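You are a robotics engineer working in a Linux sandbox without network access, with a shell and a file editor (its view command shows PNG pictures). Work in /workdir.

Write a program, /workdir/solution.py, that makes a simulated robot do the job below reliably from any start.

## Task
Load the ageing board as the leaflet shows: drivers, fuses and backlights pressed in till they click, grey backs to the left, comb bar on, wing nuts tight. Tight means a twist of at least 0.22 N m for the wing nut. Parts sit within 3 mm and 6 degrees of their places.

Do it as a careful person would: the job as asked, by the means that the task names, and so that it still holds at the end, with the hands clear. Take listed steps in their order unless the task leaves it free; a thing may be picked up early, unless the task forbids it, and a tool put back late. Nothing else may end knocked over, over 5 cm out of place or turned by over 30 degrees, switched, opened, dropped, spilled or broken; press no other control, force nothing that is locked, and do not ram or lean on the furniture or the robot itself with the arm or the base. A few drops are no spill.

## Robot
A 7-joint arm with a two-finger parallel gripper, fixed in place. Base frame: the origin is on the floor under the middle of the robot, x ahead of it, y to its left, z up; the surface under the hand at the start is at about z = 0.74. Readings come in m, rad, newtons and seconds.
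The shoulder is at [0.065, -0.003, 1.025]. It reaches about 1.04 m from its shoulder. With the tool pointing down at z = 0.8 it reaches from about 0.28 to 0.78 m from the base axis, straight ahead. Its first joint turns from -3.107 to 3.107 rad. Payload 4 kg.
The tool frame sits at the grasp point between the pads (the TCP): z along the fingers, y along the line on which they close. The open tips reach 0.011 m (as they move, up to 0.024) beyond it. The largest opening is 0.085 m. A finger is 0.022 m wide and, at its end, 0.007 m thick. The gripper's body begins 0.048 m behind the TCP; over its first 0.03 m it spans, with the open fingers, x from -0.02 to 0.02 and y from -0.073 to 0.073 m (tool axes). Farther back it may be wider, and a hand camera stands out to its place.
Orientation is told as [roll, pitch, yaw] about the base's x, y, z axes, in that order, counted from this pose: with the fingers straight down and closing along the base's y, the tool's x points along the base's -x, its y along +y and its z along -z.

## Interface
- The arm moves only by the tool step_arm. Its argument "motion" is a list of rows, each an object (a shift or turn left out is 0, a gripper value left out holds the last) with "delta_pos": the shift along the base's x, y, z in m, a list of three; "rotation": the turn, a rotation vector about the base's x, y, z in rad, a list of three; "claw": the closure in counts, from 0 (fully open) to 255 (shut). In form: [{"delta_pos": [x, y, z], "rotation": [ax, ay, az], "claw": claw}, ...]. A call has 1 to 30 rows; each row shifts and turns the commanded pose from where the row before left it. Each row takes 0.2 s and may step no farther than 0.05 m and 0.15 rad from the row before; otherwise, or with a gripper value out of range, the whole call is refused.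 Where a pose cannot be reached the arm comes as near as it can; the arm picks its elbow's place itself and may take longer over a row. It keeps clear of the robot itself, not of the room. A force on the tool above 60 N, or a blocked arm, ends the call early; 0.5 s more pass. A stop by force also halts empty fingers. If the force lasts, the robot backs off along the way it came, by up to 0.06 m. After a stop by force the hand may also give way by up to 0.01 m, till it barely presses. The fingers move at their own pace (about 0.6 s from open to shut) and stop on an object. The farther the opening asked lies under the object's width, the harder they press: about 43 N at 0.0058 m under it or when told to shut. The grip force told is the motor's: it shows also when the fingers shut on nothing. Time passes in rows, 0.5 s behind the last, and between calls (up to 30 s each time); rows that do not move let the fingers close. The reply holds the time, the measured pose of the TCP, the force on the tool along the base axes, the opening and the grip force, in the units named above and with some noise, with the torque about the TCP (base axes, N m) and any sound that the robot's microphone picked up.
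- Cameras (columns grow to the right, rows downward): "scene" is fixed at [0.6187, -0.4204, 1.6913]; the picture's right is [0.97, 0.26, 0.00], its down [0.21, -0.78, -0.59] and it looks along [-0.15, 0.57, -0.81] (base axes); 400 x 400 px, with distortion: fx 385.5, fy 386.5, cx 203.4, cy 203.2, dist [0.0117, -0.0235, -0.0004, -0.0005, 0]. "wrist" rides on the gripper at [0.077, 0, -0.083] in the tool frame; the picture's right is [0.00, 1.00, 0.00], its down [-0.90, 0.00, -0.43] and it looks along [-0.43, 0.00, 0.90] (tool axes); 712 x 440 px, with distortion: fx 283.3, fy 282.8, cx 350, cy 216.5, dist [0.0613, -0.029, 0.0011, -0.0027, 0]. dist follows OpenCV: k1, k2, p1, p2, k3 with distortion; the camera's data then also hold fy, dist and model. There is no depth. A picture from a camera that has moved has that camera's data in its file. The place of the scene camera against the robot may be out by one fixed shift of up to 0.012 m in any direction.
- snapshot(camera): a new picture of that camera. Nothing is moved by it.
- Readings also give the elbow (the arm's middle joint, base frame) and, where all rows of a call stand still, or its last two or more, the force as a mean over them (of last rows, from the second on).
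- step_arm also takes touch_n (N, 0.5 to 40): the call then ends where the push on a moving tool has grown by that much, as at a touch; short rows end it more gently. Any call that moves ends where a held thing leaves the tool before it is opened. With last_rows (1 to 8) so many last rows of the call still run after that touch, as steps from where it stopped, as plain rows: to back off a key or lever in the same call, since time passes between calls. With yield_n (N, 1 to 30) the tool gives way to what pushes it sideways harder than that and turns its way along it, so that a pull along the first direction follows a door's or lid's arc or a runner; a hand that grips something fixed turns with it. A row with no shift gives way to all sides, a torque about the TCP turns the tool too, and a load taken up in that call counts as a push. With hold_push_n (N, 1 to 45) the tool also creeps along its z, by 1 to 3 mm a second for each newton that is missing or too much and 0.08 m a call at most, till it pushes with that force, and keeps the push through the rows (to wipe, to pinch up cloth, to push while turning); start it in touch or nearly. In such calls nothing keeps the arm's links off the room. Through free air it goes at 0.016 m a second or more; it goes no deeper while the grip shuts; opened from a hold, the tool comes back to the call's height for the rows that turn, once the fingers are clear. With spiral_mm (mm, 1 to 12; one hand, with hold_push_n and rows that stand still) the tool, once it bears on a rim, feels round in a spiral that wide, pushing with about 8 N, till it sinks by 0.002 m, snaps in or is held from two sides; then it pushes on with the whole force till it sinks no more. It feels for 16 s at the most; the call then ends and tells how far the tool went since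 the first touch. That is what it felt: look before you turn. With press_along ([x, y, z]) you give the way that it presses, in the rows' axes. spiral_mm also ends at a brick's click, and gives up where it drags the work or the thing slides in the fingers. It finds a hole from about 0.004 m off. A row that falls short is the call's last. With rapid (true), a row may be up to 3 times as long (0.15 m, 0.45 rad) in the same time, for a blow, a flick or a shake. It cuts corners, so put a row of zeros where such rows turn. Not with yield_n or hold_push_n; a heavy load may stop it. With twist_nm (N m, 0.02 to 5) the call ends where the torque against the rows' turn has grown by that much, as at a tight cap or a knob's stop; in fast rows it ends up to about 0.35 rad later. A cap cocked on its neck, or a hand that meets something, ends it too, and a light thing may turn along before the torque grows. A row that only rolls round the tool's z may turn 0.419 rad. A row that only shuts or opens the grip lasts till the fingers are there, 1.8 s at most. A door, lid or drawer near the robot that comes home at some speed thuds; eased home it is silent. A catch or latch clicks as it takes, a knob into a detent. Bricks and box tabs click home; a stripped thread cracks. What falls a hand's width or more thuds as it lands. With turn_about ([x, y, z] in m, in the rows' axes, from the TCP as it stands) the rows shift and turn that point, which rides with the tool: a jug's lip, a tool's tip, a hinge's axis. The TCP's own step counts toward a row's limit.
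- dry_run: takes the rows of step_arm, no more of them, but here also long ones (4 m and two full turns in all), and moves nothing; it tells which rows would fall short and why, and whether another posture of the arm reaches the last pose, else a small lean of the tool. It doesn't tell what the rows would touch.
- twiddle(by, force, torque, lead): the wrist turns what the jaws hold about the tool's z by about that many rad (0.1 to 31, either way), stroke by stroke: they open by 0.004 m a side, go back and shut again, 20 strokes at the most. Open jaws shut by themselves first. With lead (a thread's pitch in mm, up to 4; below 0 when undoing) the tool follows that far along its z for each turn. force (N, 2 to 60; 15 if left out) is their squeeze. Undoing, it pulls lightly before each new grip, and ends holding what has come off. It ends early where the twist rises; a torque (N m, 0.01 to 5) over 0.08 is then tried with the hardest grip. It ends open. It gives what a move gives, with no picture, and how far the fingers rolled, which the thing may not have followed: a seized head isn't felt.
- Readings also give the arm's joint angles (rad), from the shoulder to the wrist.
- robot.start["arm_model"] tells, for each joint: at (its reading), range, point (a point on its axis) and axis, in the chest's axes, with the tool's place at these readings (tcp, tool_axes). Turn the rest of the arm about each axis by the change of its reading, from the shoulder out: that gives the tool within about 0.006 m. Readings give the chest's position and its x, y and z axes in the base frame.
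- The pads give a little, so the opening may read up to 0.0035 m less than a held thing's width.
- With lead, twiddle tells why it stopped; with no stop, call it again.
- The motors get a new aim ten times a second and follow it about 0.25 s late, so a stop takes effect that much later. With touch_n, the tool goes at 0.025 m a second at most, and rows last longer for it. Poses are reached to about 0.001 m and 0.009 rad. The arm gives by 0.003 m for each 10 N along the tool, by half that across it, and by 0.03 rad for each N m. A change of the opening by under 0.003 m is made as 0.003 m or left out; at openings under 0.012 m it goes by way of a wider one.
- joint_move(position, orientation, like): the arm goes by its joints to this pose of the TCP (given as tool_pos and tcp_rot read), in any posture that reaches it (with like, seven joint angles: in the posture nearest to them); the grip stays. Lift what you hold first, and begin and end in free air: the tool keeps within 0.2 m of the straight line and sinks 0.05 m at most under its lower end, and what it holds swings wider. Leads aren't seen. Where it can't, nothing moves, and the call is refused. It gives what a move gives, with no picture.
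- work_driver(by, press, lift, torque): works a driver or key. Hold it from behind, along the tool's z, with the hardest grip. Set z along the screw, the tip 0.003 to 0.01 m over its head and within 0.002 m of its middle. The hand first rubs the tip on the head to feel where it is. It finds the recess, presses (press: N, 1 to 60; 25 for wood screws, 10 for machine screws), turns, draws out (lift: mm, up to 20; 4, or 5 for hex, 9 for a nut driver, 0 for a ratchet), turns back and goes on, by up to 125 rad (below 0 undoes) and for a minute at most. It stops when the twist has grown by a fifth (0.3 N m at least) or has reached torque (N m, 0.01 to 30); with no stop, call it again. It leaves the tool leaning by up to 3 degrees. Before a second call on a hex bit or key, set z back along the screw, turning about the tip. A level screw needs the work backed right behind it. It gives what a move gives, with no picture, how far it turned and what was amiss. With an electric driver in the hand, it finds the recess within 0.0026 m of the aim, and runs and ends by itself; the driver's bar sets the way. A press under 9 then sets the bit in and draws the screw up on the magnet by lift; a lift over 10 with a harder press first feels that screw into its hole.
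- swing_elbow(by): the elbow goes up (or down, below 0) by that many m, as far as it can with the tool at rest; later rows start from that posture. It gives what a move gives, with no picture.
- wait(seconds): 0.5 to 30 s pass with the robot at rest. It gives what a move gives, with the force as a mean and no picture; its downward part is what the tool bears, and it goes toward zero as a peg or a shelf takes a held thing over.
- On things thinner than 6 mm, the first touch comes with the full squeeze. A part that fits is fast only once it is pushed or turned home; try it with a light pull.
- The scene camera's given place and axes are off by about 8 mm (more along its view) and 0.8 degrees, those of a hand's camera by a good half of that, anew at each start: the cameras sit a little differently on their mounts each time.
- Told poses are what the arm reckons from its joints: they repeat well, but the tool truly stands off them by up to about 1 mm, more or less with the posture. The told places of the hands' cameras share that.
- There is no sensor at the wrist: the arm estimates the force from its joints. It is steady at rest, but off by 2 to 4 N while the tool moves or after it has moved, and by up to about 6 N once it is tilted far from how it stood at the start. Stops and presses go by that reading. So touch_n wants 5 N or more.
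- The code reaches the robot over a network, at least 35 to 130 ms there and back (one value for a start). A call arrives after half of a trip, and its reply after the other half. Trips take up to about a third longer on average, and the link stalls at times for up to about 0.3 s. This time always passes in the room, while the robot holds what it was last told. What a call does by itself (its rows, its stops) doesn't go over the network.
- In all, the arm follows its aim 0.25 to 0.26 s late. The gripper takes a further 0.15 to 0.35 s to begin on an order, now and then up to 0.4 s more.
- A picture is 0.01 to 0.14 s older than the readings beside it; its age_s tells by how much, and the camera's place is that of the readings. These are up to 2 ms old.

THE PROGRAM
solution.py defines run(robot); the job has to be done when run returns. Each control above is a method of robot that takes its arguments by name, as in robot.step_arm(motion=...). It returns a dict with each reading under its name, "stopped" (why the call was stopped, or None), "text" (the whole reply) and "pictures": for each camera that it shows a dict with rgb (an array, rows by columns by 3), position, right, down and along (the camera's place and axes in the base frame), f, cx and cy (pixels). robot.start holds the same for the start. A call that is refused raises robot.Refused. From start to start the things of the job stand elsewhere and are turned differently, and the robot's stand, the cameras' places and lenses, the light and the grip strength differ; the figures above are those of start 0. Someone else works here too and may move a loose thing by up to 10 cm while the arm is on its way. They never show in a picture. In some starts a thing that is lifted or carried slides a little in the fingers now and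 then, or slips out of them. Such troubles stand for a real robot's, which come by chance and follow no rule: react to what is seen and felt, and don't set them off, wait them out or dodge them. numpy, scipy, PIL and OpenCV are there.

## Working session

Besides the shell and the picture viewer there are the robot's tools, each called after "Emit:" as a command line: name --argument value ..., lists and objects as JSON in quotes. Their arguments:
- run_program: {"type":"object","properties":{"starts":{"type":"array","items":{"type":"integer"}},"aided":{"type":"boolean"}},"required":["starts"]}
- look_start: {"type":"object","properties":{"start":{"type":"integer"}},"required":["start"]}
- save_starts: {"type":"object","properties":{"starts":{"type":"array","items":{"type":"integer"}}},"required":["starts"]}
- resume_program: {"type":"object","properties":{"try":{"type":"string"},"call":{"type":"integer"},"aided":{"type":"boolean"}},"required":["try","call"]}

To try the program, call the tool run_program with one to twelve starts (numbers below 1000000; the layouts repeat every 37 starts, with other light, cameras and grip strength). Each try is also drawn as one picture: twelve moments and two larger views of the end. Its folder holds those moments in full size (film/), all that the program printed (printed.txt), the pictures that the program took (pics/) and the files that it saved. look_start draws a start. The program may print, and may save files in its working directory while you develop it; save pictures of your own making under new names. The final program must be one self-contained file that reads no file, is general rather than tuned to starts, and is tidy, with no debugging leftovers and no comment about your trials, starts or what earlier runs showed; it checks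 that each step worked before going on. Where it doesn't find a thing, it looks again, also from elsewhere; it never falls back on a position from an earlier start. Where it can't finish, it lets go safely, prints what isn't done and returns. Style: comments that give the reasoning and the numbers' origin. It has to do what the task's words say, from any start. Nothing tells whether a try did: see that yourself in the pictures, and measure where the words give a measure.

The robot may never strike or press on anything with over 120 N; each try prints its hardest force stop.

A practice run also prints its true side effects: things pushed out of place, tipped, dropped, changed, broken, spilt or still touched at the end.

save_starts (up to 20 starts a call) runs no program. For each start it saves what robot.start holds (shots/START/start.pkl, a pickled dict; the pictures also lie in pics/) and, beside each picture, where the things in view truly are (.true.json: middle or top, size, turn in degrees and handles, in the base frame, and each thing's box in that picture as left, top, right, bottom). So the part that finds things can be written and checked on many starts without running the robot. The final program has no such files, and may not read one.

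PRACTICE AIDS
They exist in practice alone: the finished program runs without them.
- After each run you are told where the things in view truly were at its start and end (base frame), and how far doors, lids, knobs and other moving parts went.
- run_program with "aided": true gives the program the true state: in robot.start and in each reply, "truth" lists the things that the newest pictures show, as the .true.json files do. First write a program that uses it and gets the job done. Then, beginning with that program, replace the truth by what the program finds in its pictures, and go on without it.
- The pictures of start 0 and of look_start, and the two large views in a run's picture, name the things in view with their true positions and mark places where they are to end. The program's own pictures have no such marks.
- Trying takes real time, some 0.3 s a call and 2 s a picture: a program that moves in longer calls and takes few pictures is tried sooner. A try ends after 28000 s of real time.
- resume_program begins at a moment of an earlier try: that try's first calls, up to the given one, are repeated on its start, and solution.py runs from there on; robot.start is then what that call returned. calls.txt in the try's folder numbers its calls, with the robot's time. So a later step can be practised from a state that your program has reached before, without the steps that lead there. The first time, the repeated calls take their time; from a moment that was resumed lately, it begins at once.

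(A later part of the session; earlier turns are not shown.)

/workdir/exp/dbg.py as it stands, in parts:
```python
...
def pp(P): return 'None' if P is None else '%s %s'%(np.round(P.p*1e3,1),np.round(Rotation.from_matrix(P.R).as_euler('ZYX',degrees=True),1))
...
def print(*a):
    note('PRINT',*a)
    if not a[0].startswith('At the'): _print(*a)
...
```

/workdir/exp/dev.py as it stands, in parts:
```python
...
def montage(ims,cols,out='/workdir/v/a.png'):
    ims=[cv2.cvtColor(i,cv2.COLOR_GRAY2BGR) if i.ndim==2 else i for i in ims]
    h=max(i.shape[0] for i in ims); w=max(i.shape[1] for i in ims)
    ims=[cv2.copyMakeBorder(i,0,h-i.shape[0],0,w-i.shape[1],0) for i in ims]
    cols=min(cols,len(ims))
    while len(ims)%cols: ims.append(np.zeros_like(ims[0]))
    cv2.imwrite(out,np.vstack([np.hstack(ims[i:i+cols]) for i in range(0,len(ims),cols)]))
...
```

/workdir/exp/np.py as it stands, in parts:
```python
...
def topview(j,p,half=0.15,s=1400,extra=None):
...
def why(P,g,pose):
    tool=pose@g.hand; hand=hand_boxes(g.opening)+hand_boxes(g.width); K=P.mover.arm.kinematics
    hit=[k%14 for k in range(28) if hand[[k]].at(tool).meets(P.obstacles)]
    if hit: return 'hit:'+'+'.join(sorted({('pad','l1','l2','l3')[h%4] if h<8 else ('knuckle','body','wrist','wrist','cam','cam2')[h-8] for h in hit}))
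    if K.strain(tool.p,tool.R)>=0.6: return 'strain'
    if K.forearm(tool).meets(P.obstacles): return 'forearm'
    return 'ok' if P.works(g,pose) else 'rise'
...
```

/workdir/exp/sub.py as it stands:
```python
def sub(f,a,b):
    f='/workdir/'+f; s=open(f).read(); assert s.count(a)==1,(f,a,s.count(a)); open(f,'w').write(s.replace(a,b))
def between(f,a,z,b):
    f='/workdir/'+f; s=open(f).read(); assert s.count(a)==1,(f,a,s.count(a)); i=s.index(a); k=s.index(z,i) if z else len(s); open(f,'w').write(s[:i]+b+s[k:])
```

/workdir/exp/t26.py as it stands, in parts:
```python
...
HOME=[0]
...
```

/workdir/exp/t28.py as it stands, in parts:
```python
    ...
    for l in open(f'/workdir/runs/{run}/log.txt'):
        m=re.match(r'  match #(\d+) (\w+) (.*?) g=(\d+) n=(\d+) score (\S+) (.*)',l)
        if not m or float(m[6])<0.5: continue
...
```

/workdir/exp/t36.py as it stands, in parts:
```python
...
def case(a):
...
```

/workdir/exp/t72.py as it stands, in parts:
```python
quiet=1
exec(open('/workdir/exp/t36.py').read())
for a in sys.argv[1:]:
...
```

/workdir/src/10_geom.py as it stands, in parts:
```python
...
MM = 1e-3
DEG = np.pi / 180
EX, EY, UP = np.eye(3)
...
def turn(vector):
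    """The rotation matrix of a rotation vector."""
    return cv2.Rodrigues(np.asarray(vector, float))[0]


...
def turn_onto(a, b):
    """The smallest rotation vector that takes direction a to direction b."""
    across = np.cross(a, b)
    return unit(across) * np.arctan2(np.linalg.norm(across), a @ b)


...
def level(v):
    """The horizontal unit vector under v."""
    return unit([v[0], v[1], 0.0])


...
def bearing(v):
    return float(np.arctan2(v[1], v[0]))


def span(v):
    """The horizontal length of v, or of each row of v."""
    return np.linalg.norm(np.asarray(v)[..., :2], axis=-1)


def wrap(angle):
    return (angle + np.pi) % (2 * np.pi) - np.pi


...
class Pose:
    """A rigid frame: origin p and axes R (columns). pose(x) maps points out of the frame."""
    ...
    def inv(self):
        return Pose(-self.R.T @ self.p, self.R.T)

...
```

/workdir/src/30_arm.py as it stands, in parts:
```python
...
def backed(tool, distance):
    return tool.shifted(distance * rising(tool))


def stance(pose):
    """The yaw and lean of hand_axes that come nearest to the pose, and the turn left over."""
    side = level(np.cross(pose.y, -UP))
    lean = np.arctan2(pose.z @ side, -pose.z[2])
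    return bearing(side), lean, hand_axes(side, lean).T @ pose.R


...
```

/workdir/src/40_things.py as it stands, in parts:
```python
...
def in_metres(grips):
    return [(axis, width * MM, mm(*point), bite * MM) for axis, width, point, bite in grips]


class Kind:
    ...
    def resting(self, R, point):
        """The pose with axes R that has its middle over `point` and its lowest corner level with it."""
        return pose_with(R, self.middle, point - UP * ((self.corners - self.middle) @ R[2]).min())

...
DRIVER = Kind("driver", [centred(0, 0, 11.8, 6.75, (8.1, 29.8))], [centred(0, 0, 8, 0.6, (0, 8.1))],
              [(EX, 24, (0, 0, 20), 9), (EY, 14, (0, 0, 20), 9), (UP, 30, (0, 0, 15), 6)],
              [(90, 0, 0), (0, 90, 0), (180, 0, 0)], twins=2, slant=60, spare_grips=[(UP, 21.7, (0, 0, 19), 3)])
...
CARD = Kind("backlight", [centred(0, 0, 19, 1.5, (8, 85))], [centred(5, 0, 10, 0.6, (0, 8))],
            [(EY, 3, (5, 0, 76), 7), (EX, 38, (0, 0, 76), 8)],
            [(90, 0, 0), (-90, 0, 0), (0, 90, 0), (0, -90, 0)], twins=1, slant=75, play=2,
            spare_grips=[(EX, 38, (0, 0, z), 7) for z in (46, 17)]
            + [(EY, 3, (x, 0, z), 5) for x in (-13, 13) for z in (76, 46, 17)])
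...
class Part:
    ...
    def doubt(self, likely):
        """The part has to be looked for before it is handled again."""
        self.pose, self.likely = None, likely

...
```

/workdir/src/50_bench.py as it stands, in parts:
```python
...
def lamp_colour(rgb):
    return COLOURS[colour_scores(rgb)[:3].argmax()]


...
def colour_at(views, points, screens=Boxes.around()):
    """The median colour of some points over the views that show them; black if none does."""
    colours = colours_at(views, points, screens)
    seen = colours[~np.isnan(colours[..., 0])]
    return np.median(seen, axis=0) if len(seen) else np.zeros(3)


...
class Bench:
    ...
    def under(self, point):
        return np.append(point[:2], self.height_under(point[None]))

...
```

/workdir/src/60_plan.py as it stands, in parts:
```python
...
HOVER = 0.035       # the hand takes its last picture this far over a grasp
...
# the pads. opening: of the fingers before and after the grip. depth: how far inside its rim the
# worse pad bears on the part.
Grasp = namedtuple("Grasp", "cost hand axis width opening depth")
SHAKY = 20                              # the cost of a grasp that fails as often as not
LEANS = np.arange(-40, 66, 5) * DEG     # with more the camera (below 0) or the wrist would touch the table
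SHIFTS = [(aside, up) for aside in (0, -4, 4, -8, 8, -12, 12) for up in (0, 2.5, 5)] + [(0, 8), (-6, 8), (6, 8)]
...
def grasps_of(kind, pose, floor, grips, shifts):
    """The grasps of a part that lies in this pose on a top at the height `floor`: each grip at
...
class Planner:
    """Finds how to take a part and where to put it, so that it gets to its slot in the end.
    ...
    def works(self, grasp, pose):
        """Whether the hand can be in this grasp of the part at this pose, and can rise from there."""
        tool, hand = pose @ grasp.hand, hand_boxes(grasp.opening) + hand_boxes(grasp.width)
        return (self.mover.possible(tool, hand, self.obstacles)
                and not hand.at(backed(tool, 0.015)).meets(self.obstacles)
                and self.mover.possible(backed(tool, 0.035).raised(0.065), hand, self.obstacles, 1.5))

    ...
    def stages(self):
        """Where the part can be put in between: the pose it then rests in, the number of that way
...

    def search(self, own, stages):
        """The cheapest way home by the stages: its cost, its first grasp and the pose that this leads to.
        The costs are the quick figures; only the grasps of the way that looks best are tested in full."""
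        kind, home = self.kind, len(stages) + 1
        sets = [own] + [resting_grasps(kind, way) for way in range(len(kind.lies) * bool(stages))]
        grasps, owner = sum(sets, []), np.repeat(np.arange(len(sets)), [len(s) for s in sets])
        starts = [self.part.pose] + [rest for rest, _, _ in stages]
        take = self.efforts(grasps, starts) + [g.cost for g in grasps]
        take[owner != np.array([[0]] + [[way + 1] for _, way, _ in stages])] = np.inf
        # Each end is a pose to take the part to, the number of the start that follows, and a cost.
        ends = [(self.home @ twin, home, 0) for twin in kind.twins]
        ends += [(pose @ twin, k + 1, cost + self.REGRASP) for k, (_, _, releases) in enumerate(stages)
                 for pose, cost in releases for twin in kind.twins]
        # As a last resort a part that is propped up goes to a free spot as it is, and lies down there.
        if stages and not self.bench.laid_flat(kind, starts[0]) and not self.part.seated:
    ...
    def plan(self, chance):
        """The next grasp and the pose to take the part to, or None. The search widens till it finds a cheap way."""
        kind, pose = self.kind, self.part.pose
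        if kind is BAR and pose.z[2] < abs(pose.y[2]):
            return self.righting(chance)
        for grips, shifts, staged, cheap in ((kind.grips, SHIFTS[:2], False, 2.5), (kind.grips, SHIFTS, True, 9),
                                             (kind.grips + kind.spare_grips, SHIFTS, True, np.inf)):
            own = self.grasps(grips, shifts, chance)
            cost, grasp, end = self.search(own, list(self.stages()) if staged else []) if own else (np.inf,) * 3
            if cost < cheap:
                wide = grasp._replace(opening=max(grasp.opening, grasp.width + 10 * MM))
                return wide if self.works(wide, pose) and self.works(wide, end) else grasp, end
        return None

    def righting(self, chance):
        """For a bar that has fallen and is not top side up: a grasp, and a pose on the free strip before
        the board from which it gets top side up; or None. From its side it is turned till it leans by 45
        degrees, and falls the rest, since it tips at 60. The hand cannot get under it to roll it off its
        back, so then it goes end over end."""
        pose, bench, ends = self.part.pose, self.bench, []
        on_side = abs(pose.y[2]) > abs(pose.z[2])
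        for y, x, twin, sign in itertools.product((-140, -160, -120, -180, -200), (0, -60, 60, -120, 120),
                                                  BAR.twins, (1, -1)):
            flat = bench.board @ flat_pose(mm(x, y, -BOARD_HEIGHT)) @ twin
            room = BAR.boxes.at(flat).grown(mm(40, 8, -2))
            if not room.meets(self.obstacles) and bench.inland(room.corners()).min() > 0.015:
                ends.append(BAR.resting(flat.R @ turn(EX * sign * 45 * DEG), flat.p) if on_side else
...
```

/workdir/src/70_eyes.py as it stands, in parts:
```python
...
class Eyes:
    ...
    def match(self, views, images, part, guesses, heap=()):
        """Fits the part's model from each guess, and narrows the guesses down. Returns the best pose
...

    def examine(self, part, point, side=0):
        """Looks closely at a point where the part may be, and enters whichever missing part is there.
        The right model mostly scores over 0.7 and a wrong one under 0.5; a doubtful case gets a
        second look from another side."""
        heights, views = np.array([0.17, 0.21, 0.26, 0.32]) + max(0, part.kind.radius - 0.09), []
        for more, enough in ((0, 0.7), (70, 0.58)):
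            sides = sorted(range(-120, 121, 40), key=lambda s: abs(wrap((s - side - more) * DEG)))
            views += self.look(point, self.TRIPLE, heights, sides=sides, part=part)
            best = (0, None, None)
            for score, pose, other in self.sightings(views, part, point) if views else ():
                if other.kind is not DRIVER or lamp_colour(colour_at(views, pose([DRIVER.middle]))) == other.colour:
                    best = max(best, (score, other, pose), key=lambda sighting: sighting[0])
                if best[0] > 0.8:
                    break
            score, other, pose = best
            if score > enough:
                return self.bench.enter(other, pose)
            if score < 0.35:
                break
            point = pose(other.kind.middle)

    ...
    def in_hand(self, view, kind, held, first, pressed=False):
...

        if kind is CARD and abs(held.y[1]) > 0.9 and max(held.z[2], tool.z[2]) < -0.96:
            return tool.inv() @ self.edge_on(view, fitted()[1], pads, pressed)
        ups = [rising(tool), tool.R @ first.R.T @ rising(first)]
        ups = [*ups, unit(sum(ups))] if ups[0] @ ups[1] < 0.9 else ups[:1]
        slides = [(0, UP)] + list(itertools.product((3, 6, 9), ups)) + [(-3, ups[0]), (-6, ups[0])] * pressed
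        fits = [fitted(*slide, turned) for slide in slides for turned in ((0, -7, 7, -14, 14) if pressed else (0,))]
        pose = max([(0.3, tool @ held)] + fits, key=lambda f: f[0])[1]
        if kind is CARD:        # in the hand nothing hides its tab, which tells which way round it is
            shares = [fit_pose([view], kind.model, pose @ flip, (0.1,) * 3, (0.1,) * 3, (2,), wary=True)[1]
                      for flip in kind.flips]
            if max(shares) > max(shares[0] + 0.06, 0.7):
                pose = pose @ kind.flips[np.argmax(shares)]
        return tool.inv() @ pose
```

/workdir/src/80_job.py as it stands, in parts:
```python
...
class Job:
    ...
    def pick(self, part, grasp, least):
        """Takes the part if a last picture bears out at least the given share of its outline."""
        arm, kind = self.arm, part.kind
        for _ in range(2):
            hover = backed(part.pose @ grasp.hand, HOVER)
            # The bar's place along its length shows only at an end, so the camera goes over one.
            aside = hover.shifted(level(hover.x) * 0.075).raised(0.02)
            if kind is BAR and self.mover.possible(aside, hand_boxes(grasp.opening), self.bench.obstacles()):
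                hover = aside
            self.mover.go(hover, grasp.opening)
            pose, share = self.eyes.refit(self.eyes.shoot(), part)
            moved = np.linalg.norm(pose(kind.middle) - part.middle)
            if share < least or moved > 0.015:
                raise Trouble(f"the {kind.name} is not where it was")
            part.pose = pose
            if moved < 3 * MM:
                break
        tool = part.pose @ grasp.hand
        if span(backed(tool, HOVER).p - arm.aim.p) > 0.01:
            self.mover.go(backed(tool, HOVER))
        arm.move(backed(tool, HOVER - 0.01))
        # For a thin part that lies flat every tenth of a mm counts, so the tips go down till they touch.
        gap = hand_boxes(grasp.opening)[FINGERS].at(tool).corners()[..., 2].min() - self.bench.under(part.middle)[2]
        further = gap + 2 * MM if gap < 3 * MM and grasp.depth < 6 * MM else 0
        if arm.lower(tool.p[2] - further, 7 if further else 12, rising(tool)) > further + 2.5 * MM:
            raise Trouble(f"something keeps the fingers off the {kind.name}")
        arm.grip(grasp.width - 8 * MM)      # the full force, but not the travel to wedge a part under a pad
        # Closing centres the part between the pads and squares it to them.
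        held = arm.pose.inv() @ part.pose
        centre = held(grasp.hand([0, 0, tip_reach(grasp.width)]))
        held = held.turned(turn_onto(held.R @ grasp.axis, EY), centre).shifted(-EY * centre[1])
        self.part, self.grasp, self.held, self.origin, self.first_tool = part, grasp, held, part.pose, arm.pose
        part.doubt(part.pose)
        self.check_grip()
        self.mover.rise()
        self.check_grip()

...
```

View /workdir/v/a.png

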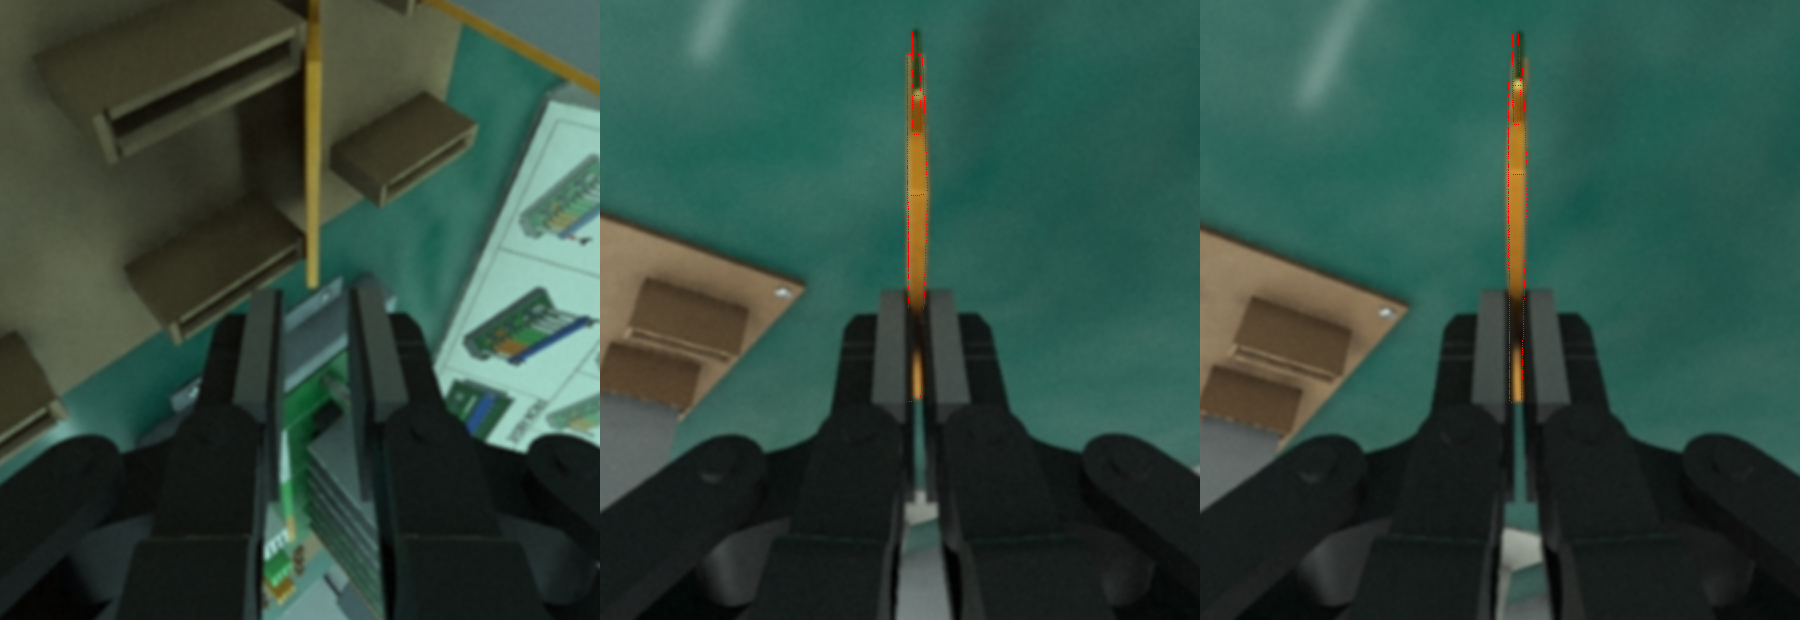

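```bash
cd /workdir && for f in $(grep -l "PRINT.*other way round" runs/*/log.txt); do echo $f; grep "plan backlight\|PRINT.*other way" $f | grep -B1 "PRINT" | grep plan | cut -c1-110; done; sed -n 1,150p src/70_eyes.py
```

```text
runs/052_start207/log.txt
  plan backlight w=3/14 d=5.9 yaw 75 lean -31 roll 40 -> stage yaw 90 lean -25 at [536. 415. 762.] tilt 90 (11
  plan backlight w=3/14 d=3.9 yaw 73 lean -25 roll 39 -> stage yaw 90 lean -20 at [536. 415. 762.] tilt 90 (11
  plan backlight w=3/14 d=1.9 yaw 70 lean -26 roll 42 -> stage yaw 91 lean -20 at [536. 415. 762.] tilt 90 (10


# ---------------------------------------------------------------- looking

class Eyes:
    """Takes pictures with the hand camera, and finds and measures things in them."""

    # Sight lines in the tool frame that pass the open fingers: one for a single picture, and three
    # that are 35 to 45 degrees apart for measuring in depth.
    AHEAD = [unit([-0.2, 0, 1])]
    TRIPLE = [unit([-0.1, 0.45, 1]), unit([-0.6, 0, 1]), unit([-0.1, -0.45, 1])]
    # Points to look at (board frame) that cover the table as far as the arm reaches.
    SURVEY = [(-0.3, -0.12), (-0.5, 0), (-0.25, 0.1), (0, 0.1), (0, -0.12), (0.22, -0.12), (0.22, 0.12),
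              (0.42, 0.12), (0.42, -0.12)]

    def __init__(self, mover):
        self.mover, self.arm, self.bench = mover, mover.arm, mover.bench
        self.mount, self.gain = Pose(), np.ones(3)

    def shoot(self):
        """A picture, balanced by the table top: exposure and colour cast change between pictures."""
        picture = self.arm.robot.snapshot(camera="wrist")["pictures"]["wrist"]
        colours = np.asarray(picture["rgb"], float)[::3, ::3, :3].reshape(-1, 3)
        r, g, b = (colours * self.gain).T
        teal = (g > 1.5 * r) & (b > 0.72 * g) & (b < 1.1 * g) & (g > 25)
        if teal.mean() > 0.04:
            self.gain = TABLE_COLOUR / np.median(colours[teal], axis=0)
        return View(picture, hand_boxes(self.arm.width)[IN_VIEW].at(self.arm.pose), self.gain, self.mount)

    def viewpoints(self, point, lines, heights, sides=(0, 40, -40, 80, -80, 120, -120),
                   leans=(15, 25, 35, 45, 5, -10), part=None):
        """Poses, all turned alike, from which the camera sees the point along each of the lines.
        Poses with something else in the way are taken only if there are no others."""
        obstacles, hand = self.bench.obstacles(margin=0).grown(12 * MM), hand_boxes(FULL_OPEN)
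        screens = self.bench.known(part).grown(6 * MM) if self.bench.leaflet else Boxes.around()
        screens = screens[screens.p[:, 2] + screens.extent()[:, 2] > point[2] + 0.04].planes()
        for hidden, height, side, lean in itertools.product((0, 1, 3), heights, sides, leans):
            R = hand_axes(heading(bearing(point) + side * DEG), lean * DEG)
            eyes = [point + sight * height / sight[2] for sight in lines @ R.T]
            poses = [pose_with(R, CAMERA, eye) for eye in eyes]
            if (sum(blocked(eye, point[None], screens)[0] for eye in eyes) <= hidden
                    and all(self.mover.possible(pose, hand, obstacles) for pose in poses)):
                return poses
        return []

    def look(self, point, lines, heights, **options):
        views = []
        for pose in self.viewpoints(point, lines, heights, **options):
            with contextlib.suppress(Trouble):      # the other pictures may do
                self.mover.go(pose, FULL_OPEN)
                views.append(self.shoot())
        return views

    def scan(self, height, shift=(0, 0)):
        """Pictures from all over the table."""
        return [view for x, y in self.SURVEY for view in
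                self.look(self.bench.board([x + shift[0], y + shift[1], -0.02]), self.AHEAD, [height, 0.42])]

    def map_table(self, views):
        self.bench.map_specks(views, flat_pose(self.bench.board.p, bearing(self.bench.board.x)), 0.7, 0.4)

    def feel_board(self):
        """Pictures can hardly tell a lower board from a camera that sits lower on the hand, so the
        board's height is taken from a light touch on a bare part of it."""
        bench = self.bench
        rise = self.mover.touch(bench.board @ flat_pose(mm(0, -15, 0)), 6 * MM)
        self.mover.rise()
        if abs(rise) < 5 * MM:
            bench.board = bench.board.raised(rise)
        return abs(rise) < 5 * MM

    def spot_board(self):
        """Looks from high up till a picture shows the board, and returns that. The arm goes there by its
        joints, which also takes it out of an awkward posture."""
        arm, bench = self.arm, self.bench
        arm.climb(bench.table + 0.4)
        for x, y in ((0.55, 0.1), (0.6, 0.2), (0.35, 0.45), (0.5, -0.3)):
            for pose in self.viewpoints(np.array([x, y, bench.table]), self.AHEAD, [0.55, 0.5]):
                with contextlib.suppress(Trouble):
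                    arm.joint_move(pose, arm.kinematics.angles(pose.p, pose.R))
            if bench.find_board([view := self.shoot()]):
                return view
        raise Trouble("the board was not found")

    def survey(self):
        """Finds the fixtures, calibrates the camera on the board, and maps the loose things."""
        bench = self.bench
        views = [self.spot_board()] + self.scan(0.42)
        if not bench.find_surroundings(views):
            bench.leaflet = None
            views += self.scan(0.48, (-0.1, 0.05))
            if not bench.find_surroundings(views):
                raise Trouble("the parts' holders were not found")
        bench.take_stock(views)
        # The camera's seat shows only between views in which the hand is turned very differently.
        for side, leans in ((-90, (45, 35, 25)), (-90, (-10, 0)), (0, (20,)), (90, (-10, 0)), (90, (45, 35, 25))):
            sides = [(bearing(bench.board.y) - bearing(bench.board.p)) / DEG + side]
            views += self.look(bench.board.p, self.AHEAD, [0.22, 0.26, 0.3], sides=sides, leans=leans)
        self.mount = bench.calibrate(views, 5)
        bench.take_stock(views)
        if self.feel_board():
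            self.mount = bench.calibrate(views, 0.02)
        bench.find_rim(views)
        bench.fit_surroundings(views, (8, 5, 3, 2))
        bench.take_stock(views)
        self.map_table(views)

    # Loose parts.

    def match(self, views, images, part, guesses, heap=()):
        """Fits the part's model from each guess, and narrows the guesses down. Returns the best pose
        and its score: the share of its outline that lies on edges, less what the evidence in
        `images` speaks against it, and less a little for specks of the heap that it leaves unexplained."""
        kind, screens = part.kind, self.bench.known(part)
        screens = screens.near(guesses[0].p, 0.2)

        def judged(guess, shift, swing, reaches, wary=False):
            pose, score = fit_pose(views, kind.model, guess, shift, swing, reaches, kind.middle,
                                   screens=screens, spacing=max(3, 60 * kind.radius), wary=wary)
            score -= 0.2 * np.mean([not view.sees(view.pixels(pose([kind.middle])))[0] for view in views])
            # The true pose has a support of 0 (a nut, with its hole) to 1; edges of other things give -0.3 or less.
            score -= np.interp(self.bench.support(views, images, part, pose), (-0.5, -0.1, 0.5), (0.5, 0.1, 0))
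            if len(heap):
                score -= 0.5 * (1 - kind.boxes.at(pose).grown(5 * MM).holds(heap + 7 * MM * UP).mean())
            return score, pose

        for keep, *freedom in ((10, (5, 5, 2), (4, 4, 8), (9, 5)), (3, (2, 2, 2), (6, 6, 5), (5, 4, 3)),
                               (1, (1, 1, 1), (3, 3, 3), (3, 2))):
            fits = sorted((judged(guess, *freedom) for guess in guesses), key=lambda f: -f[0])[:keep]
            if kind is BAR and keep > 3:
                fits = [judged(centred_bar(views, pose, screens), *freedom) for _, pose in fits]
            guesses = [pose for _, pose in fits]
        score, pose = fits[0]
        if kind is TUBE and pose.tilt > 20 * DEG:       # it is round, so its x may as well be level
            pose = pose.turned(turn_onto(pose.x, level(np.cross(UP, pose.z))), pose.p)
        if kind is BAR:
            pose = grooved_bar(views, pose, screens)
        if kind.clicks:
            # Only the blade tells which way round the part is. Where that is hidden, a part that has
            # not gone far enough to tumble is as it was before.
            near = 0.1 if kind is CARD else 0.01
            stayed = part.likely and span(pose(kind.middle) - part.likely(kind.middle)) < near
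            _, pose = max((judged(pose @ flip, (0.3, 0.3, 0.3), (0.5, 0.5, 0.5), (3, 2), True) for flip in kind.flips),
                          key=lambda f: f[0] + (0.01 * (f[1].R * part.likely.R).sum() if stayed else 0))
        # That a part lies flat tells its height and tilt better than the pictures do.
        if flat := self.bench.laid_flat(kind, pose):
            flat_score, flat = judged(flat, (1.5, 1.5, 0.05), (0.05, 0.05, 2), (4, 3, 2))
            if flat_score > score - 0.1:
                return max(score, flat_score), flat
        return score, pose
```

```bash
cd /workdir && grep -n "    def \|^def \|^class " src/50_bench.py; grep -n "def enter" -A32 src/50_bench.py; grep -n "def laid_flat" -A18 src/50_bench.py; grep -n "def obstacles" -B14 -A26 src/50_bench.py; grep -n "544.5 170.3" -B24 runs/052_start207/log.txt | grep -v "    #" | cut -c1-150 | head -30
```

```text
11:def colour_scores(rgb):
17:def lamp_colour(rgb):
21:def colours_at(views, points, screens):
31:def colour_at(views, points, screens=Boxes.around()):
38:def centred_bar(views, pose, screens):
48:def grooved_bar(views, pose, screens):
58:def disc(diameter):
62:def grid(frame, half_x, half_y, cell):
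68:def coverage(views, points, test):
81:def find_patch(cover, points, inside, outside, yaws):
102:def with_rim(solid):
107:def groups(points, radius):
116:class Bench:
123:    def __init__(self):
132:    def find_board(self, views):
144:    def find_rim(self, views):
152:    def find_surroundings(self, views):
173:    def fit_surroundings(self, views, reaches):
184:    def calibrate(self, views, height_error):
187:        def place(x, k):
201:    def take_stock(self, views):
221:    def inland(self, points):
225:    def tops(self):
229:    def height_under(self, points):
236:    def under(self, point):
239:    def laid_flat(self, kind, pose):
248:    def placed(self, *but):
252:    def known(self, *but):
257:    def layer(self, height):
261:    def obstacles(self, *but, margin=1.5 * MM):
271:    def strangeness(self, view, px, covers):
287:    def evidence(self, view, part):
303:    def support(self, views, images, part, pose):
320:    def glimpses(self, views, images, part, point):
332:    def tumbled(views, images, kind, spots):
335:        def covered(p, R):
352:    def map_specks(self, views, frame, half_x, half_y):
374:    def keep_specks(self, which):
377:    def enter(self, part, pose):
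382:    def heaps(self, part):
387:    def empty_holders(self, part):
395:    def free_spots(self, part, goal, ample=0.06):
377:    def enter(self, part, pose):
378-        """Notes where a part is. The specks on it and in a 7 mm fringe of blur are explained by it."""
379-        part.pose, part.measured = pose, True
380-        self.keep_specks(~part.kind.boxes.at(pose).grown(7 * MM).holds(self.specks + 7 * MM * UP))
381-
382-    def heaps(self, part):
383-        """Groups of specks that have the part's colour and are no wider than it, the fullest first."""
384-        specks = self.specks[np.isin(self.speck_colours, [list(PAINTS).index(c) for c in part.colours])]
385-        return [heap for heap in groups(specks, part.kind.radius + 3 * MM) if len(heap) >= 3]
386-
387-    def empty_holders(self, part):
388-        """The poses in which the part could stand in a holder."""
389-        poses = {FUSE: [self.plate @ pose for pose in FUSE_SEATS],
390-                 CARD: [self.rack @ pose @ side for pose in CARD_SEATS for side in EITHER_WAY]}
391-        others = self.placed(part).grown(2 * MM)
392-        return [pose for pose in poses.get(part.kind, ())
393-                if not any(part.kind.boxes.at(pose.raised(height)).meets(others) for height in (0, 0.012, 0.024))]
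394-
395-    def free_spots(self, part, goal, ample=0.06):
396-        """Seven places on the bare table with `ample` room round them, near the part's way to the goal and where
397-        the arm moves most freely, 0.58 m from its base."""
398-        points = grid(flat_pose(UP * self.table), 0.8, 0.8, 0.02).reshape(-1, 3)
399-        points = points[(np.abs(span(points) - 0.58) < 0.2) & (self.inland(points) > part.kind.radius + 0.05)]
400-        room = np.minimum((self.known(part) + self.tops()).distance(points),
401-                          span(points[:, None] - self.specks).min(1, initial=1)) - part.kind.radius
402-        worth = (np.minimum(room, ample) - 0.15 * np.abs(span(points) - 0.58)
403-                 - 0.04 * (span(points - part.middle) + span(points - goal)))
404-        spots = []
405-        for k in np.argsort(-worth):
406-            if room[k] > 0.012 and len(spots) < 7 and all(span(points[k] - spot) > 0.09 for spot in spots):
407-                spots.append(points[k])
408-        return spots
239:    def laid_flat(self, kind, pose):
240-        """The pose with the part flat on the top under it, if it is within 6 degrees and 4 mm of that."""
241-        face = np.rint(pose.R[2] * 0.503)       # the part's axis that is within 6 degrees of upright
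242-        if face.any() and (face[2] < 1 or not kind.clicks):
243-            flat = kind.resting(turn(turn_onto(pose.R @ face, UP)) @ pose.R, self.under(pose(kind.middle)))
244-            if np.linalg.norm(flat(kind.middle) - pose(kind.middle)) < 4 * MM:
245-                return flat
246-        return None
247-
248-    def placed(self, *but):
249-        """The boxes of the parts whose places are known, but for some."""
250-        return Boxes.join(p.kind.boxes.at(p.pose) for p in self.parts if p.pose and p not in but)
251-
252-    def known(self, *but):
253-        """The boxes of everything recognised that stands on the tops, but for some parts."""
254-        return Boxes.join([BOARD.fittings.at(self.board), PLATE.fittings.at(self.plate), RACK.fittings.at(self.rack),
255-                           LEAFLET_BOXES.at(self.leaflet), self.placed(*but)])
256-
257-    def layer(self, height):
247-
248-    def placed(self, *but):
249-        """The boxes of the parts whose places are known, but for some."""
250-        return Boxes.join(p.kind.boxes.at(p.pose) for p in self.parts if p.pose and p not in but)
251-
252-    def known(self, *but):
253-        """The boxes of everything recognised that stands on the tops, but for some parts."""
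254-        return Boxes.join([BOARD.fittings.at(self.board), PLATE.fittings.at(self.plate), RACK.fittings.at(self.rack),
255-                           LEAFLET_BOXES.at(self.leaflet), self.placed(*but)])
256-
257-    def layer(self, height):
258-        """A box over the whole table, so many mm high."""
259-        return Boxes.around(box((-2000, 2000), (-2000, 2000), (-50, height))).at(flat_pose(UP * self.table))
260-
261:    def obstacles(self, *but, margin=1.5 * MM):
262-        """What the hand must keep out of. A speck counts as 16 mm high, like a lying nut."""
263-        if self.leaflet is None:
264-            return self.layer(280)      # until the leaflet is found, it may be anywhere
265-        low = self.specks[self.specks[:, 2] < self.table + 0.01]        # those on the board are mostly glare
266-        specks = Boxes(low + 8 * MM * UP, np.tile(np.eye(3), (len(low), 1, 1)), np.tile(mm(1, 1, 8), (len(low), 1)))
267-        return (self.layer(0) + self.tops()).grown(0.3 * MM) + (self.known(*but) + specks).grown(margin)
268-
269-    # Finding loose things.
270-
271-    def strangeness(self, view, px, covers):
272-        """For a table of pixels: how far the view's colour there is from that of the bare top in any
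273-        light (NaN where `covers` are in the way), that colour, and whether the top is the board's print."""
274-        top = np.zeros_like(view.filled)
275-        view.paint(top, [np.insert(self.rim.points[self.rim.vertices], 2, self.table, axis=1)], 1)
276-        view.paint(top, self.tops().corners()[:2], 2, rim=4)
277-        view.paint(top, self.tops().corners()[2:], 0)
278-        view.paint(top, [self.board(PRINT)], 3)
279-        view.paint(top, (covers + view.hand).corners(), 0)
280-        top = view.sample(px, top * view.filled, cv2.INTER_NEAREST)
281-        rgb = view.sample(px, view.rgb)
282-        off = [np.linalg.norm(rgb - np.clip(rgb @ bare / (bare @ bare), 0, 1.35)[..., None] * bare, axis=2)
283-               for bare in (TABLE_COLOUR, BROWN, PRINT_GREEN)]       # shadows darken without limit
284-        # An edge of a brown plate shows a mixture of the two colours.
285-        return np.choose(top, [np.nan, *off, np.abs(rgb @ unit(np.cross(TABLE_COLOUR, BROWN)))]), rgb, top == 3
286-
287-    def evidence(self, view, part):
1064-  match #683 orange backlight g=120 n=0 score 0.47 [545.  169.9 743.1] [179.9  -0.2  -1.2]  (4.0s)
1065-  examine for orange backlight at [521. 176. 751.]
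1078-  match #698 orange backlight g=120 n=0 score 0.01 [354.5 271.7 738.6] [ 57.2 -14.3 -16. ]  (2.5s)
1079-  match #698 orange backlight g=120 n=0 score 0.43 [544.7 170.8 743.8] [-0.   0.3  1.9]  (3.1s)
1080-  match #698 orange backlight g=120 n=0 score 0.31 [499.6 -11.6 854.6] [-149.5    0.  -179.8]  (2.3s)
1087-  match #698 orange backlight g=20 n=3 score 0.23 [527.4 206.2 763.2] [  80.6   90.  -177.3]  (1.8s)
1088:  match #698 orange backlight g=120 n=0 score 0.71 [544.5 170.3 743.6] [179.9  -0.4  -1.3]  (5.7s)
1089-  match #698 orange backlight g=120 n=0 score 0.20 [529.4  24.5 741.6] [-166.8   19.5   18.2]  (4.6s)
1090:  ENTER orange backlight [544.5 170.3 743.6] [179.9  -0.4  -1.3] (0.0s)
1091:  plan NONE [544.5 170.3 743.6] [179.9  -0.4  -1.3] (11.2s)
1092:  plan NONE [544.5 170.3 743.6] [179.9  -0.4  -1.3] (11.2s)
1093:  plan NONE [544.5 170.3 743.6] [179.9  -0.4  -1.3] (10.7s)
1094:  plan NONE [544.5 170.3 743.6] [179.9  -0.4  -1.3] (10.9s)
1095-  blocker None (32.8s)
1096-  drag None (0.0s)
1097-PRINT At the orange backlight 2: the orange backlight 2 cannot be gripped where it lies.
1099:  recovered likely [544.5 170.3 743.6] [179.9  -0.4  -1.3] (0.0s)
```

```bash
cd /workdir && cat > /tmp/e.py <<'E'
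exec(open('/workdir/exp/sub.py').read())
f='src/60_plan.py'
sub(f,"""# worse pad bears on the part.
Grasp = namedtuple("Grasp", "cost hand axis width opening depth")
""","""# worse pad bears on the part. settling: how the part moves when the fingers close; `hand` holds after that.
Grasp = namedtuple("Grasp", "cost hand axis width opening depth settling", defaults=[Pose()])
""")
sub(f,"""    def search(self, own, stages):
        \"\"\"The cheapest way home by the stages: its cost, its first grasp and the pose that this leads to.
        The costs are the quick figures; only the grasps of the way that looks best are tested in full.\"\"\"
        kind, home = self.kind, len(stages) + 1
""","""    def search(self, first, own, stages):
        \"\"\"The cheapest way home by the stages from the first pose, which has its `own` grasps: the way's cost,
        its first grasp and the pose that this leads to. The costs are the quick figures; only the grasps
        of the way that looks best are tested in full.\"\"\"
        kind, home = self.kind, len(stages) + 1
        if not own:
            return np.inf, None, None
""")
sub(f,"starts = [self.part.pose] + [rest","starts = [first] + [rest")
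sub(f,"""            own = self.grasps(grips, shifts, chance)
            cost, grasp, end = self.search(own, list(self.stages()) if staged else []) if own else (np.inf,) * 3
""","""            stages = list(self.stages()) if staged else []
            cost, grasp, end = self.search(pose, self.grasps(grips, shifts, chance), stages)
""")
sub(f,"""else grasp, end
        return None
""","""else grasp, end
        return self.pinching(chance) if kind is CARD and abs(pose.x[2]) > 0.55 else None

    def pinching(self, chance):
        \"\"\"A plan for a backlight that leans on something with a long edge down, or None. Level fingers reach
        down to that edge and stand it up as they close. Above 30 degrees it slides on the pads for that.\"\"\"
        pose, floor = self.part.pose, self.bench.under(self.part.middle)
        upright = CARD.resting(turn(turn_onto(pose.y, level(pose.y))) @ pose.R, floor)
        grips = in_metres([(EY, 3, (-13 * np.sign(pose.x[2]), 0, z), 4.5) for z in (76, 46, 17)])
        opening, settling = np.ptp(pose(CARD.corners) @ upright.y) + 6 * MM, pose.inv() @ upright
        grasps = [grasp._replace(cost=grasp.cost + chance * np.random.random(), opening=opening, settling=settling)
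                  for grasp in grasps_of(CARD, upright, floor[2], grips, [s for s in SHIFTS if not s[1]])]
        _, grasp, end = self.search(upright, [g for g in grasps if self.works(g, upright)], list(self.stages()))
        return grasp and (grasp, end)
""")
f='src/80_job.py'
sub(f,"hover = backed(part.pose @ grasp.hand, HOVER)","hover = backed(part.pose @ grasp.settling @ grasp.hand, HOVER)")
sub(f,"""        tool = part.pose @ grasp.hand
        if span(""","""        pose = part.pose @ grasp.settling
        tool = pose @ grasp.hand
        if span(""")
sub(f,"held = arm.pose.inv() @ part.pose\n","held = arm.pose.inv() @ pose\n")
sub(f,"""= part, grasp, held, part.pose, arm.pose
        part.doubt(part.pose)
""","""= part, grasp, held, pose, arm.pose
        part.doubt(pose)
""")
f='src/70_eyes.py'
sub(f,"""        if kind is CARD:        # in the hand nothing hides its tab, which tells which way round it is
""","""        if kind is CARD and abs(held.y[1]) < 0.5:       # face on, its tab tells which way round it is
""")
sub(f,"""                if other.kind is not DRIVER or lamp_colour(colour_at(views, pose([DRIVER.middle]))) == other.colour:
""","""                if self.credible(views, other, pose):
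""")
sub(f,"""    def examine(self, part""","""    def credible(self, views, part, pose):
        \"\"\"Whether a sighting is not that of a like part whose place is known, nor of a driver of another colour.\"\"\"
        middle = pose(part.kind.middle)
        if any(p.pose and p.kind is part.kind and np.linalg.norm(p.middle - middle) < 3 * MM for p in self.bench.parts):
            return False
        return part.kind is not DRIVER or lamp_colour(colour_at(views, middle[None])) == part.colour

    def examine(self, part""")
E
python /tmp/e.py; cat > exp/t74.py <<'E'
quiet=1
exec(open('/workdir/exp/t36.py').read())
run=sys.argv[1]; ns=[]; n=None
for l in open('/workdir/runs/%s/log.txt'%run.replace('s','_start')):
    m=re.match(r'  match #(\d+)',l)
    if m: n=int(m[1])
    if 'plan NONE' in l and n not in ns: ns.append(n)
for n in ns[::int(sys.argv[2])]:
    j,p,slot=case('%s:%d'%(run,n)); b=j.bench; HOME[0]=b.board@slot.pose; P=Planner(j.mover,p,HOME[0])
    if p.kind is not CARD: continue
    t=time.time(); r=P.pinching(0); s=''
    if r:
        g,e=r; a=p.pose@g.settling@g.hand; s='open %.0f at z %.0f yaw %.0f lean %.0f -> lean %.0f %s'%(g.opening*1e3,g.hand([0,0,.02])[2]*1e3,wrap(stance(a)[0]-bearing(a.p))/DEG,stance(a)[1]/DEG,stance(e@g.hand)[1]/DEG,pp(e))
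    print(n,pp(p.pose),s or 'NONE','%.0fs'%(time.time()-t))
E
python exp/t74.py 044s207 2; grep -n "search(" exp/*.py | cut -c1-150
```

```text
568 [506.5 144.8 757.5] [-0.  39.  89.8] open 38 at z 74 yaw 83 lean 5 -> lean 5 [728.9 128.9 761.8] [132.9  90.    0. ] 3s
597 [505.7 159.5 757.9] [ 1.1 41.2 89.8] NONE 1s
627 [506.6 157.1 757.7] [ 0.6 40.  90.3] NONE 1s
660 [500.4 161.8 757.8] [ 6.1 43.3 89.4] NONE 1s
692 [505.1 168.4 757.7] [ 2.  42.6 90.2] NONE 1s
727 [516.9 165.3 759. ] [-9.7 43.8 90.2] NONE 1s
760 [499.8 173.3 758.2] [ 6.1 44.  90.2] NONE 1s
794 [503.7 173.4 757.9] [ 2.7 42.1 89.9] NONE 1s
824 [507.4 191.5 757.4] [-0.2 42.  89.8] NONE 1s
857 [507.  191.7 757.7] [ 0.1 41.5 90.2] NONE 1s
887 [508.2 199.8 756.9] [-2.  41.8 89.9] NONE 1s
exp/clicks.py:10:            m=re.search(r"hold_push_n': (\d+)",l); w=re.search(r' w=(\S+)',l)
exp/cmp.py:4:sc=lambda l:float(re.search(r'(-?\d\.\d\d)',l.split('|')[1])[1])
exp/picks.py:10:        if m and (m[1]=='ENTER' or float(re.search(r'score (\S+)',l)[1])>0.55): pose=[round(float(x)) for x in m[3].split()[1:]]
exp/shv.py:8:        if l.startswith('  drag ('): d=np.array(re.search(r'array\(\[(.*?)\]',l)[1].split(','),float); stop=''
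exp/t37.py:13:        if l.startswith('  drag') and 'None' not in l and len(drags)<int(cnt)-1: drags.append((parse_pose(l),np.array(re.search(r'array\
exp/t38.py:8:    d=np.array(re.search(r'=\[(.*?)\]',l)[1].split(),float)*MM; Q=P.shifted(_ps(e['tool']).R@d)
exp/t53.py:7:    print(a,'board r %.3f'%span(HOME[0].p),P.search(G,S)[0])
exp/tq.py:8:        L=sec[:sec.index('  tighten True')].split('\n'); T=lambda l:float(re.search(r'Tz=(\S+)',l)[1])
exp/tq2.py:10:        L=sec[:sec.index('  tighten True')].split('\n'); T=lambda l:float(re.search(r'Tz=(\S+)',l)[1])
exp/tq2.py:15:        e=np.full(16,np.nan); e[:len(fin)]=[float(re.search(r'er=\[(.*?)\]',l)[1].split()[2]) for l in fin][:16]; E.append(e)
exp/tq2.py:17:        print(d[-12:],'sd %.2f'%f.std(),sec.count('tighten False'),re.search(r'stopped in row (\d+)',L[k])[1],a[:len(fin)], 'w',fin[-1].
```

```bash
cd /workdir && cat > exp/t75.py <<'E'
quiet=1
exec(open('/workdir/exp/t36.py').read())
for a in sys.argv[1:]:
    j,p,slot=case(a); b=j.bench; HOME[0]=b.board@slot.pose; P=Planner(j.mover,p,HOME[0])
    C=collections.Counter(); w=P.works
    def works(g,pose):
        r=w(g,pose)
        if g.opening>0.025 and g.width<0.004: C['ok' if r else why(P,g,pose)]+=1
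        return r
    P.works=works; print(a,P.pinching(0) is not None,sorted(C.items(),key=lambda c:len(c[0]))[:8])
E
python exp/t75.py 044s207:597 044s207:824; grep -n "def why" -A14 exp/*.py | cut -c1-200 | head -30
```

```text
044s207:597 False [('hit:l1+l2+pad', 215), ('hit:l1+pad+wrist', 12), ('hit:l1+l2+l3+pad', 13), ('hit:cam+l1+l2+pad', 135), ('hit:body+pad+wrist', 1), ('hit:body+l1+l2+pad', 23), ('hit:cam2+l1+l2+pad', 3), ('hit:l1+l2+pad+wrist', 109)]
044s207:824 False [('hit:pad', 1), ('hit:l1+pad', 6), ('hit:l3+pad', 3), ('hit:l1+l2+pad', 242), ('hit:l1+l3+pad', 1), ('hit:l1+l2+l3+pad', 59), ('hit:cam+l1+l2+pad', 46), ('hit:body+l1+l2+pad', 30)]
exp/np.py:36:def why(P,g,pose):
exp/np.py-37-    tool=pose@g.hand; hand=hand_boxes(g.opening)+hand_boxes(g.width); K=P.mover.arm.kinematics
exp/np.py-38-    hit=[k%14 for k in range(28) if hand[[k]].at(tool).meets(P.obstacles)]
exp/np.py-39-    if hit: return 'hit:'+'+'.join(sorted({('pad','l1','l2','l3')[h%4] if h<8 else ('knuckle','body','wrist','wrist','cam','cam2')[h-8] for h in hit}))
exp/np.py-40-    if K.strain(tool.p,tool.R)>=0.6: return 'strain'
exp/np.py-41-    if K.forearm(tool).meets(P.obstacles): return 'forearm'
exp/np.py-42-    return 'ok' if P.works(g,pose) else 'rise'
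exp/np.py-43-CASES=[c for r in (sys.argv[1:] if __name__=='__main__' and sys.argv[1:] and 'start' in sys.argv[1] else ['025_start%d'%s for s in (0,3,6,7)]) for c in noplans(r)]
exp/np.py-44-if __name__=='__main__':
exp/np.py-45-    ims=[]
exp/np.py-46-    for k,c in enumerate(CASES):
exp/np.py-47-        j,p,slot=scene(*c); b=j.bench; P=Planner(j.mover,p,b.board@slot.pose)
exp/np.py-48-        G=list(grasps_of(p.kind,p.pose,b.under(p.middle)[2],p.kind.grips+p.kind.spare_grips,SHIFTS))
exp/np.py-49-        print(k,c[:3],pp(c[3]),'r=%.2f'%span(p.middle),len(G),collections.Counter(why(P,g,p.pose) for g in G[::3]).most_common(4))
exp/np.py-50-        im=topview(j,p,0.12 if p.kind is not BAR else 0.2,1400 if p.kind is not BAR else 840); cv2.putText(im,str(k),(5,20),0,0.7,(0,0,255),2); ims.append(im)
--
exp/t27.py:4:def why(P,g,pose):
exp/t27.py-5-    tool=pose@g.hand; hand=hand_boxes(g.opening)+hand_boxes(g.width); K=P.mover.arm.kinematics
exp/t27.py-6-    hit=[k%12 for k in range(24) if hand[[k]].at(tool).meets(P.obstacles)]
exp/t27.py-7-    if hit: return 'hit%s'%sorted({('pad','l1','l2','l3')[h%4] if h<8 else ('body','wrist','cam','cam2')[h-8] for h in hit})
exp/t27.py-8-    if K.strain(tool.p,tool.R)>=0.6: return 'strain'
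exp/t27.py-9-    if K.forearm(tool).meets(P.obstacles): return 'forearm'
exp/t27.py-10-    return 'ok' if P.works(g,pose) else 'rise'
exp/t27.py-11-def table(run,k,R,ms=False):
exp/t27.py-12-    j,p,slot=setup(run,k); b=j.bench
exp/t27.py-13-    if p.pose is None: p.pose=Pose([.5,0,.74])
exp/t27.py-14-    spot=b.free_spots(p)[0]; home=b.board@slot.pose; p.pose=p.kind.resting(R,spot)
exp/t27.py-15-    P=Planner(j.mover,p,home); G=Grasps(p.kind,p.pose,b.table,ms); rows=collections.defaultdict(set)
exp/t27.py-16-    for g in G:
exp/t27.py-17-        if -g.hand.z[2]<np.cos(p.kind.slant): continue
```

```bash
cd /workdir && sed -n 352,376p src/50_bench.py; grep -n "def scene" -A12 exp/np.py | cut -c1-200; cat > exp/t76.py <<'E'
quiet=1
exec(open('/workdir/exp/t36.py').read())
ims=[]
for a in sys.argv[1:]:
    j,p,slot=case(a); ims.append(topview(j,p,0.1,2400))
montage(ims,3)
E
python exp/t76.py 044s207:583 044s207:597 044s207:824
```

```text
    def map_specks(self, views, frame, half_x, half_y):
        """Renews the specks in a rectangle. Glare wanders from view to view and things do not,
        so a cell holds something only if it looks strange in over two thirds of the views of it."""
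        points = grid(frame, half_x, half_y, self.CELL)
        points[..., 2] = self.height_under(points.reshape(-1, 3)).reshape(points.shape[:2])
        covers = self.known() + Boxes.around(*STRIPES).at(self.board)
        off, rgb, on_print = map(np.array, zip(*(self.strangeness(view, view.pixels(points + 7 * MM * UP), covers)
                                                 for view in views)))
        off[on_print != (points[..., 2] > self.table + 15 * MM)] = np.nan
        count = (~np.isnan(off)).sum(0)
        seen = (count >= 2) & (self.inland(points) > 0)
        pick = np.argsort(off, axis=0)[(count // 3,) + tuple(np.indices(count.shape))]       # NaN sorts last
        off = np.where(seen, np.take_along_axis(off, pick[None], 0)[0], 0).astype(np.float32)
        # What glare is left is wider than any part.
        strange = cv2.morphologyEx(off, cv2.MORPH_TOPHAT, disc(48 * MM / self.CELL)) > self.STRANGE
        rows, cols = (2 * k for k in np.nonzero(strange[::2, ::2]))
        cells = np.rint((frame.inv()(self.specks)[:, :2] + [half_x, half_y]) / self.CELL).astype(int)
        within = ((cells >= 0) & (cells < seen.shape[::-1])).all(1)
        self.keep_specks(~(within & seen[cells[:, 1] * within, cells[:, 0] * within]))
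        self.specks = np.vstack([self.specks, points[rows, cols]])
        self.speck_colours = np.append(self.speck_colours, colour_scores(rgb[pick[rows, cols], rows, cols]).argmax(1))

    def keep_specks(self, which):
        self.specks, self.speck_colours = self.specks[which], self.speck_colours[which]

16:def scene(run,n,name,P):
17-    j=state(run,n); b=j.bench
18-    slot=[s for s in leaflet_steps(b.zone_colours) if s.name==name][0]
19-    ps=[p for p in b.parts if (p.kind,p.colour,p.fitted)==(slot.kind,slot.colour,False)]
20-    p=min(ps,key=lambda p:0.01 if p.pose is None else np.linalg.norm(p.pose.p-P.p))
21-    b.enter(p,P)
22-    return j,p,slot
23-def topview(j,p,half=0.15,s=1400,extra=None):
24-    b=j.bench; c=p.middle; im=np.full((int(2*half*s),)*2+(3,),255,'u1')
25-    def px(q): return np.rint(np.column_stack([(c[1]-q[:,1]+half)*s,(c[0]-q[:,0]+half)*s])).astype(np.int32)
26-    def dr(B,col,fill=False):
27-        for k in np.argsort(B.p[:,2]+B.extent()[:,2]):
28-            q=B.corners()[k]; h=cv2.convexHull(px(q))
--
53:def scene(*c):
54-    j,p,slot=_scene(*c)
55-    if p.kind is TUBE: p.pose=p.pose.turned(turn_onto(p.pose.x,level(np.cross(UP,p.pose.z))),p.pose.p)
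56-    return j,p,slot
```

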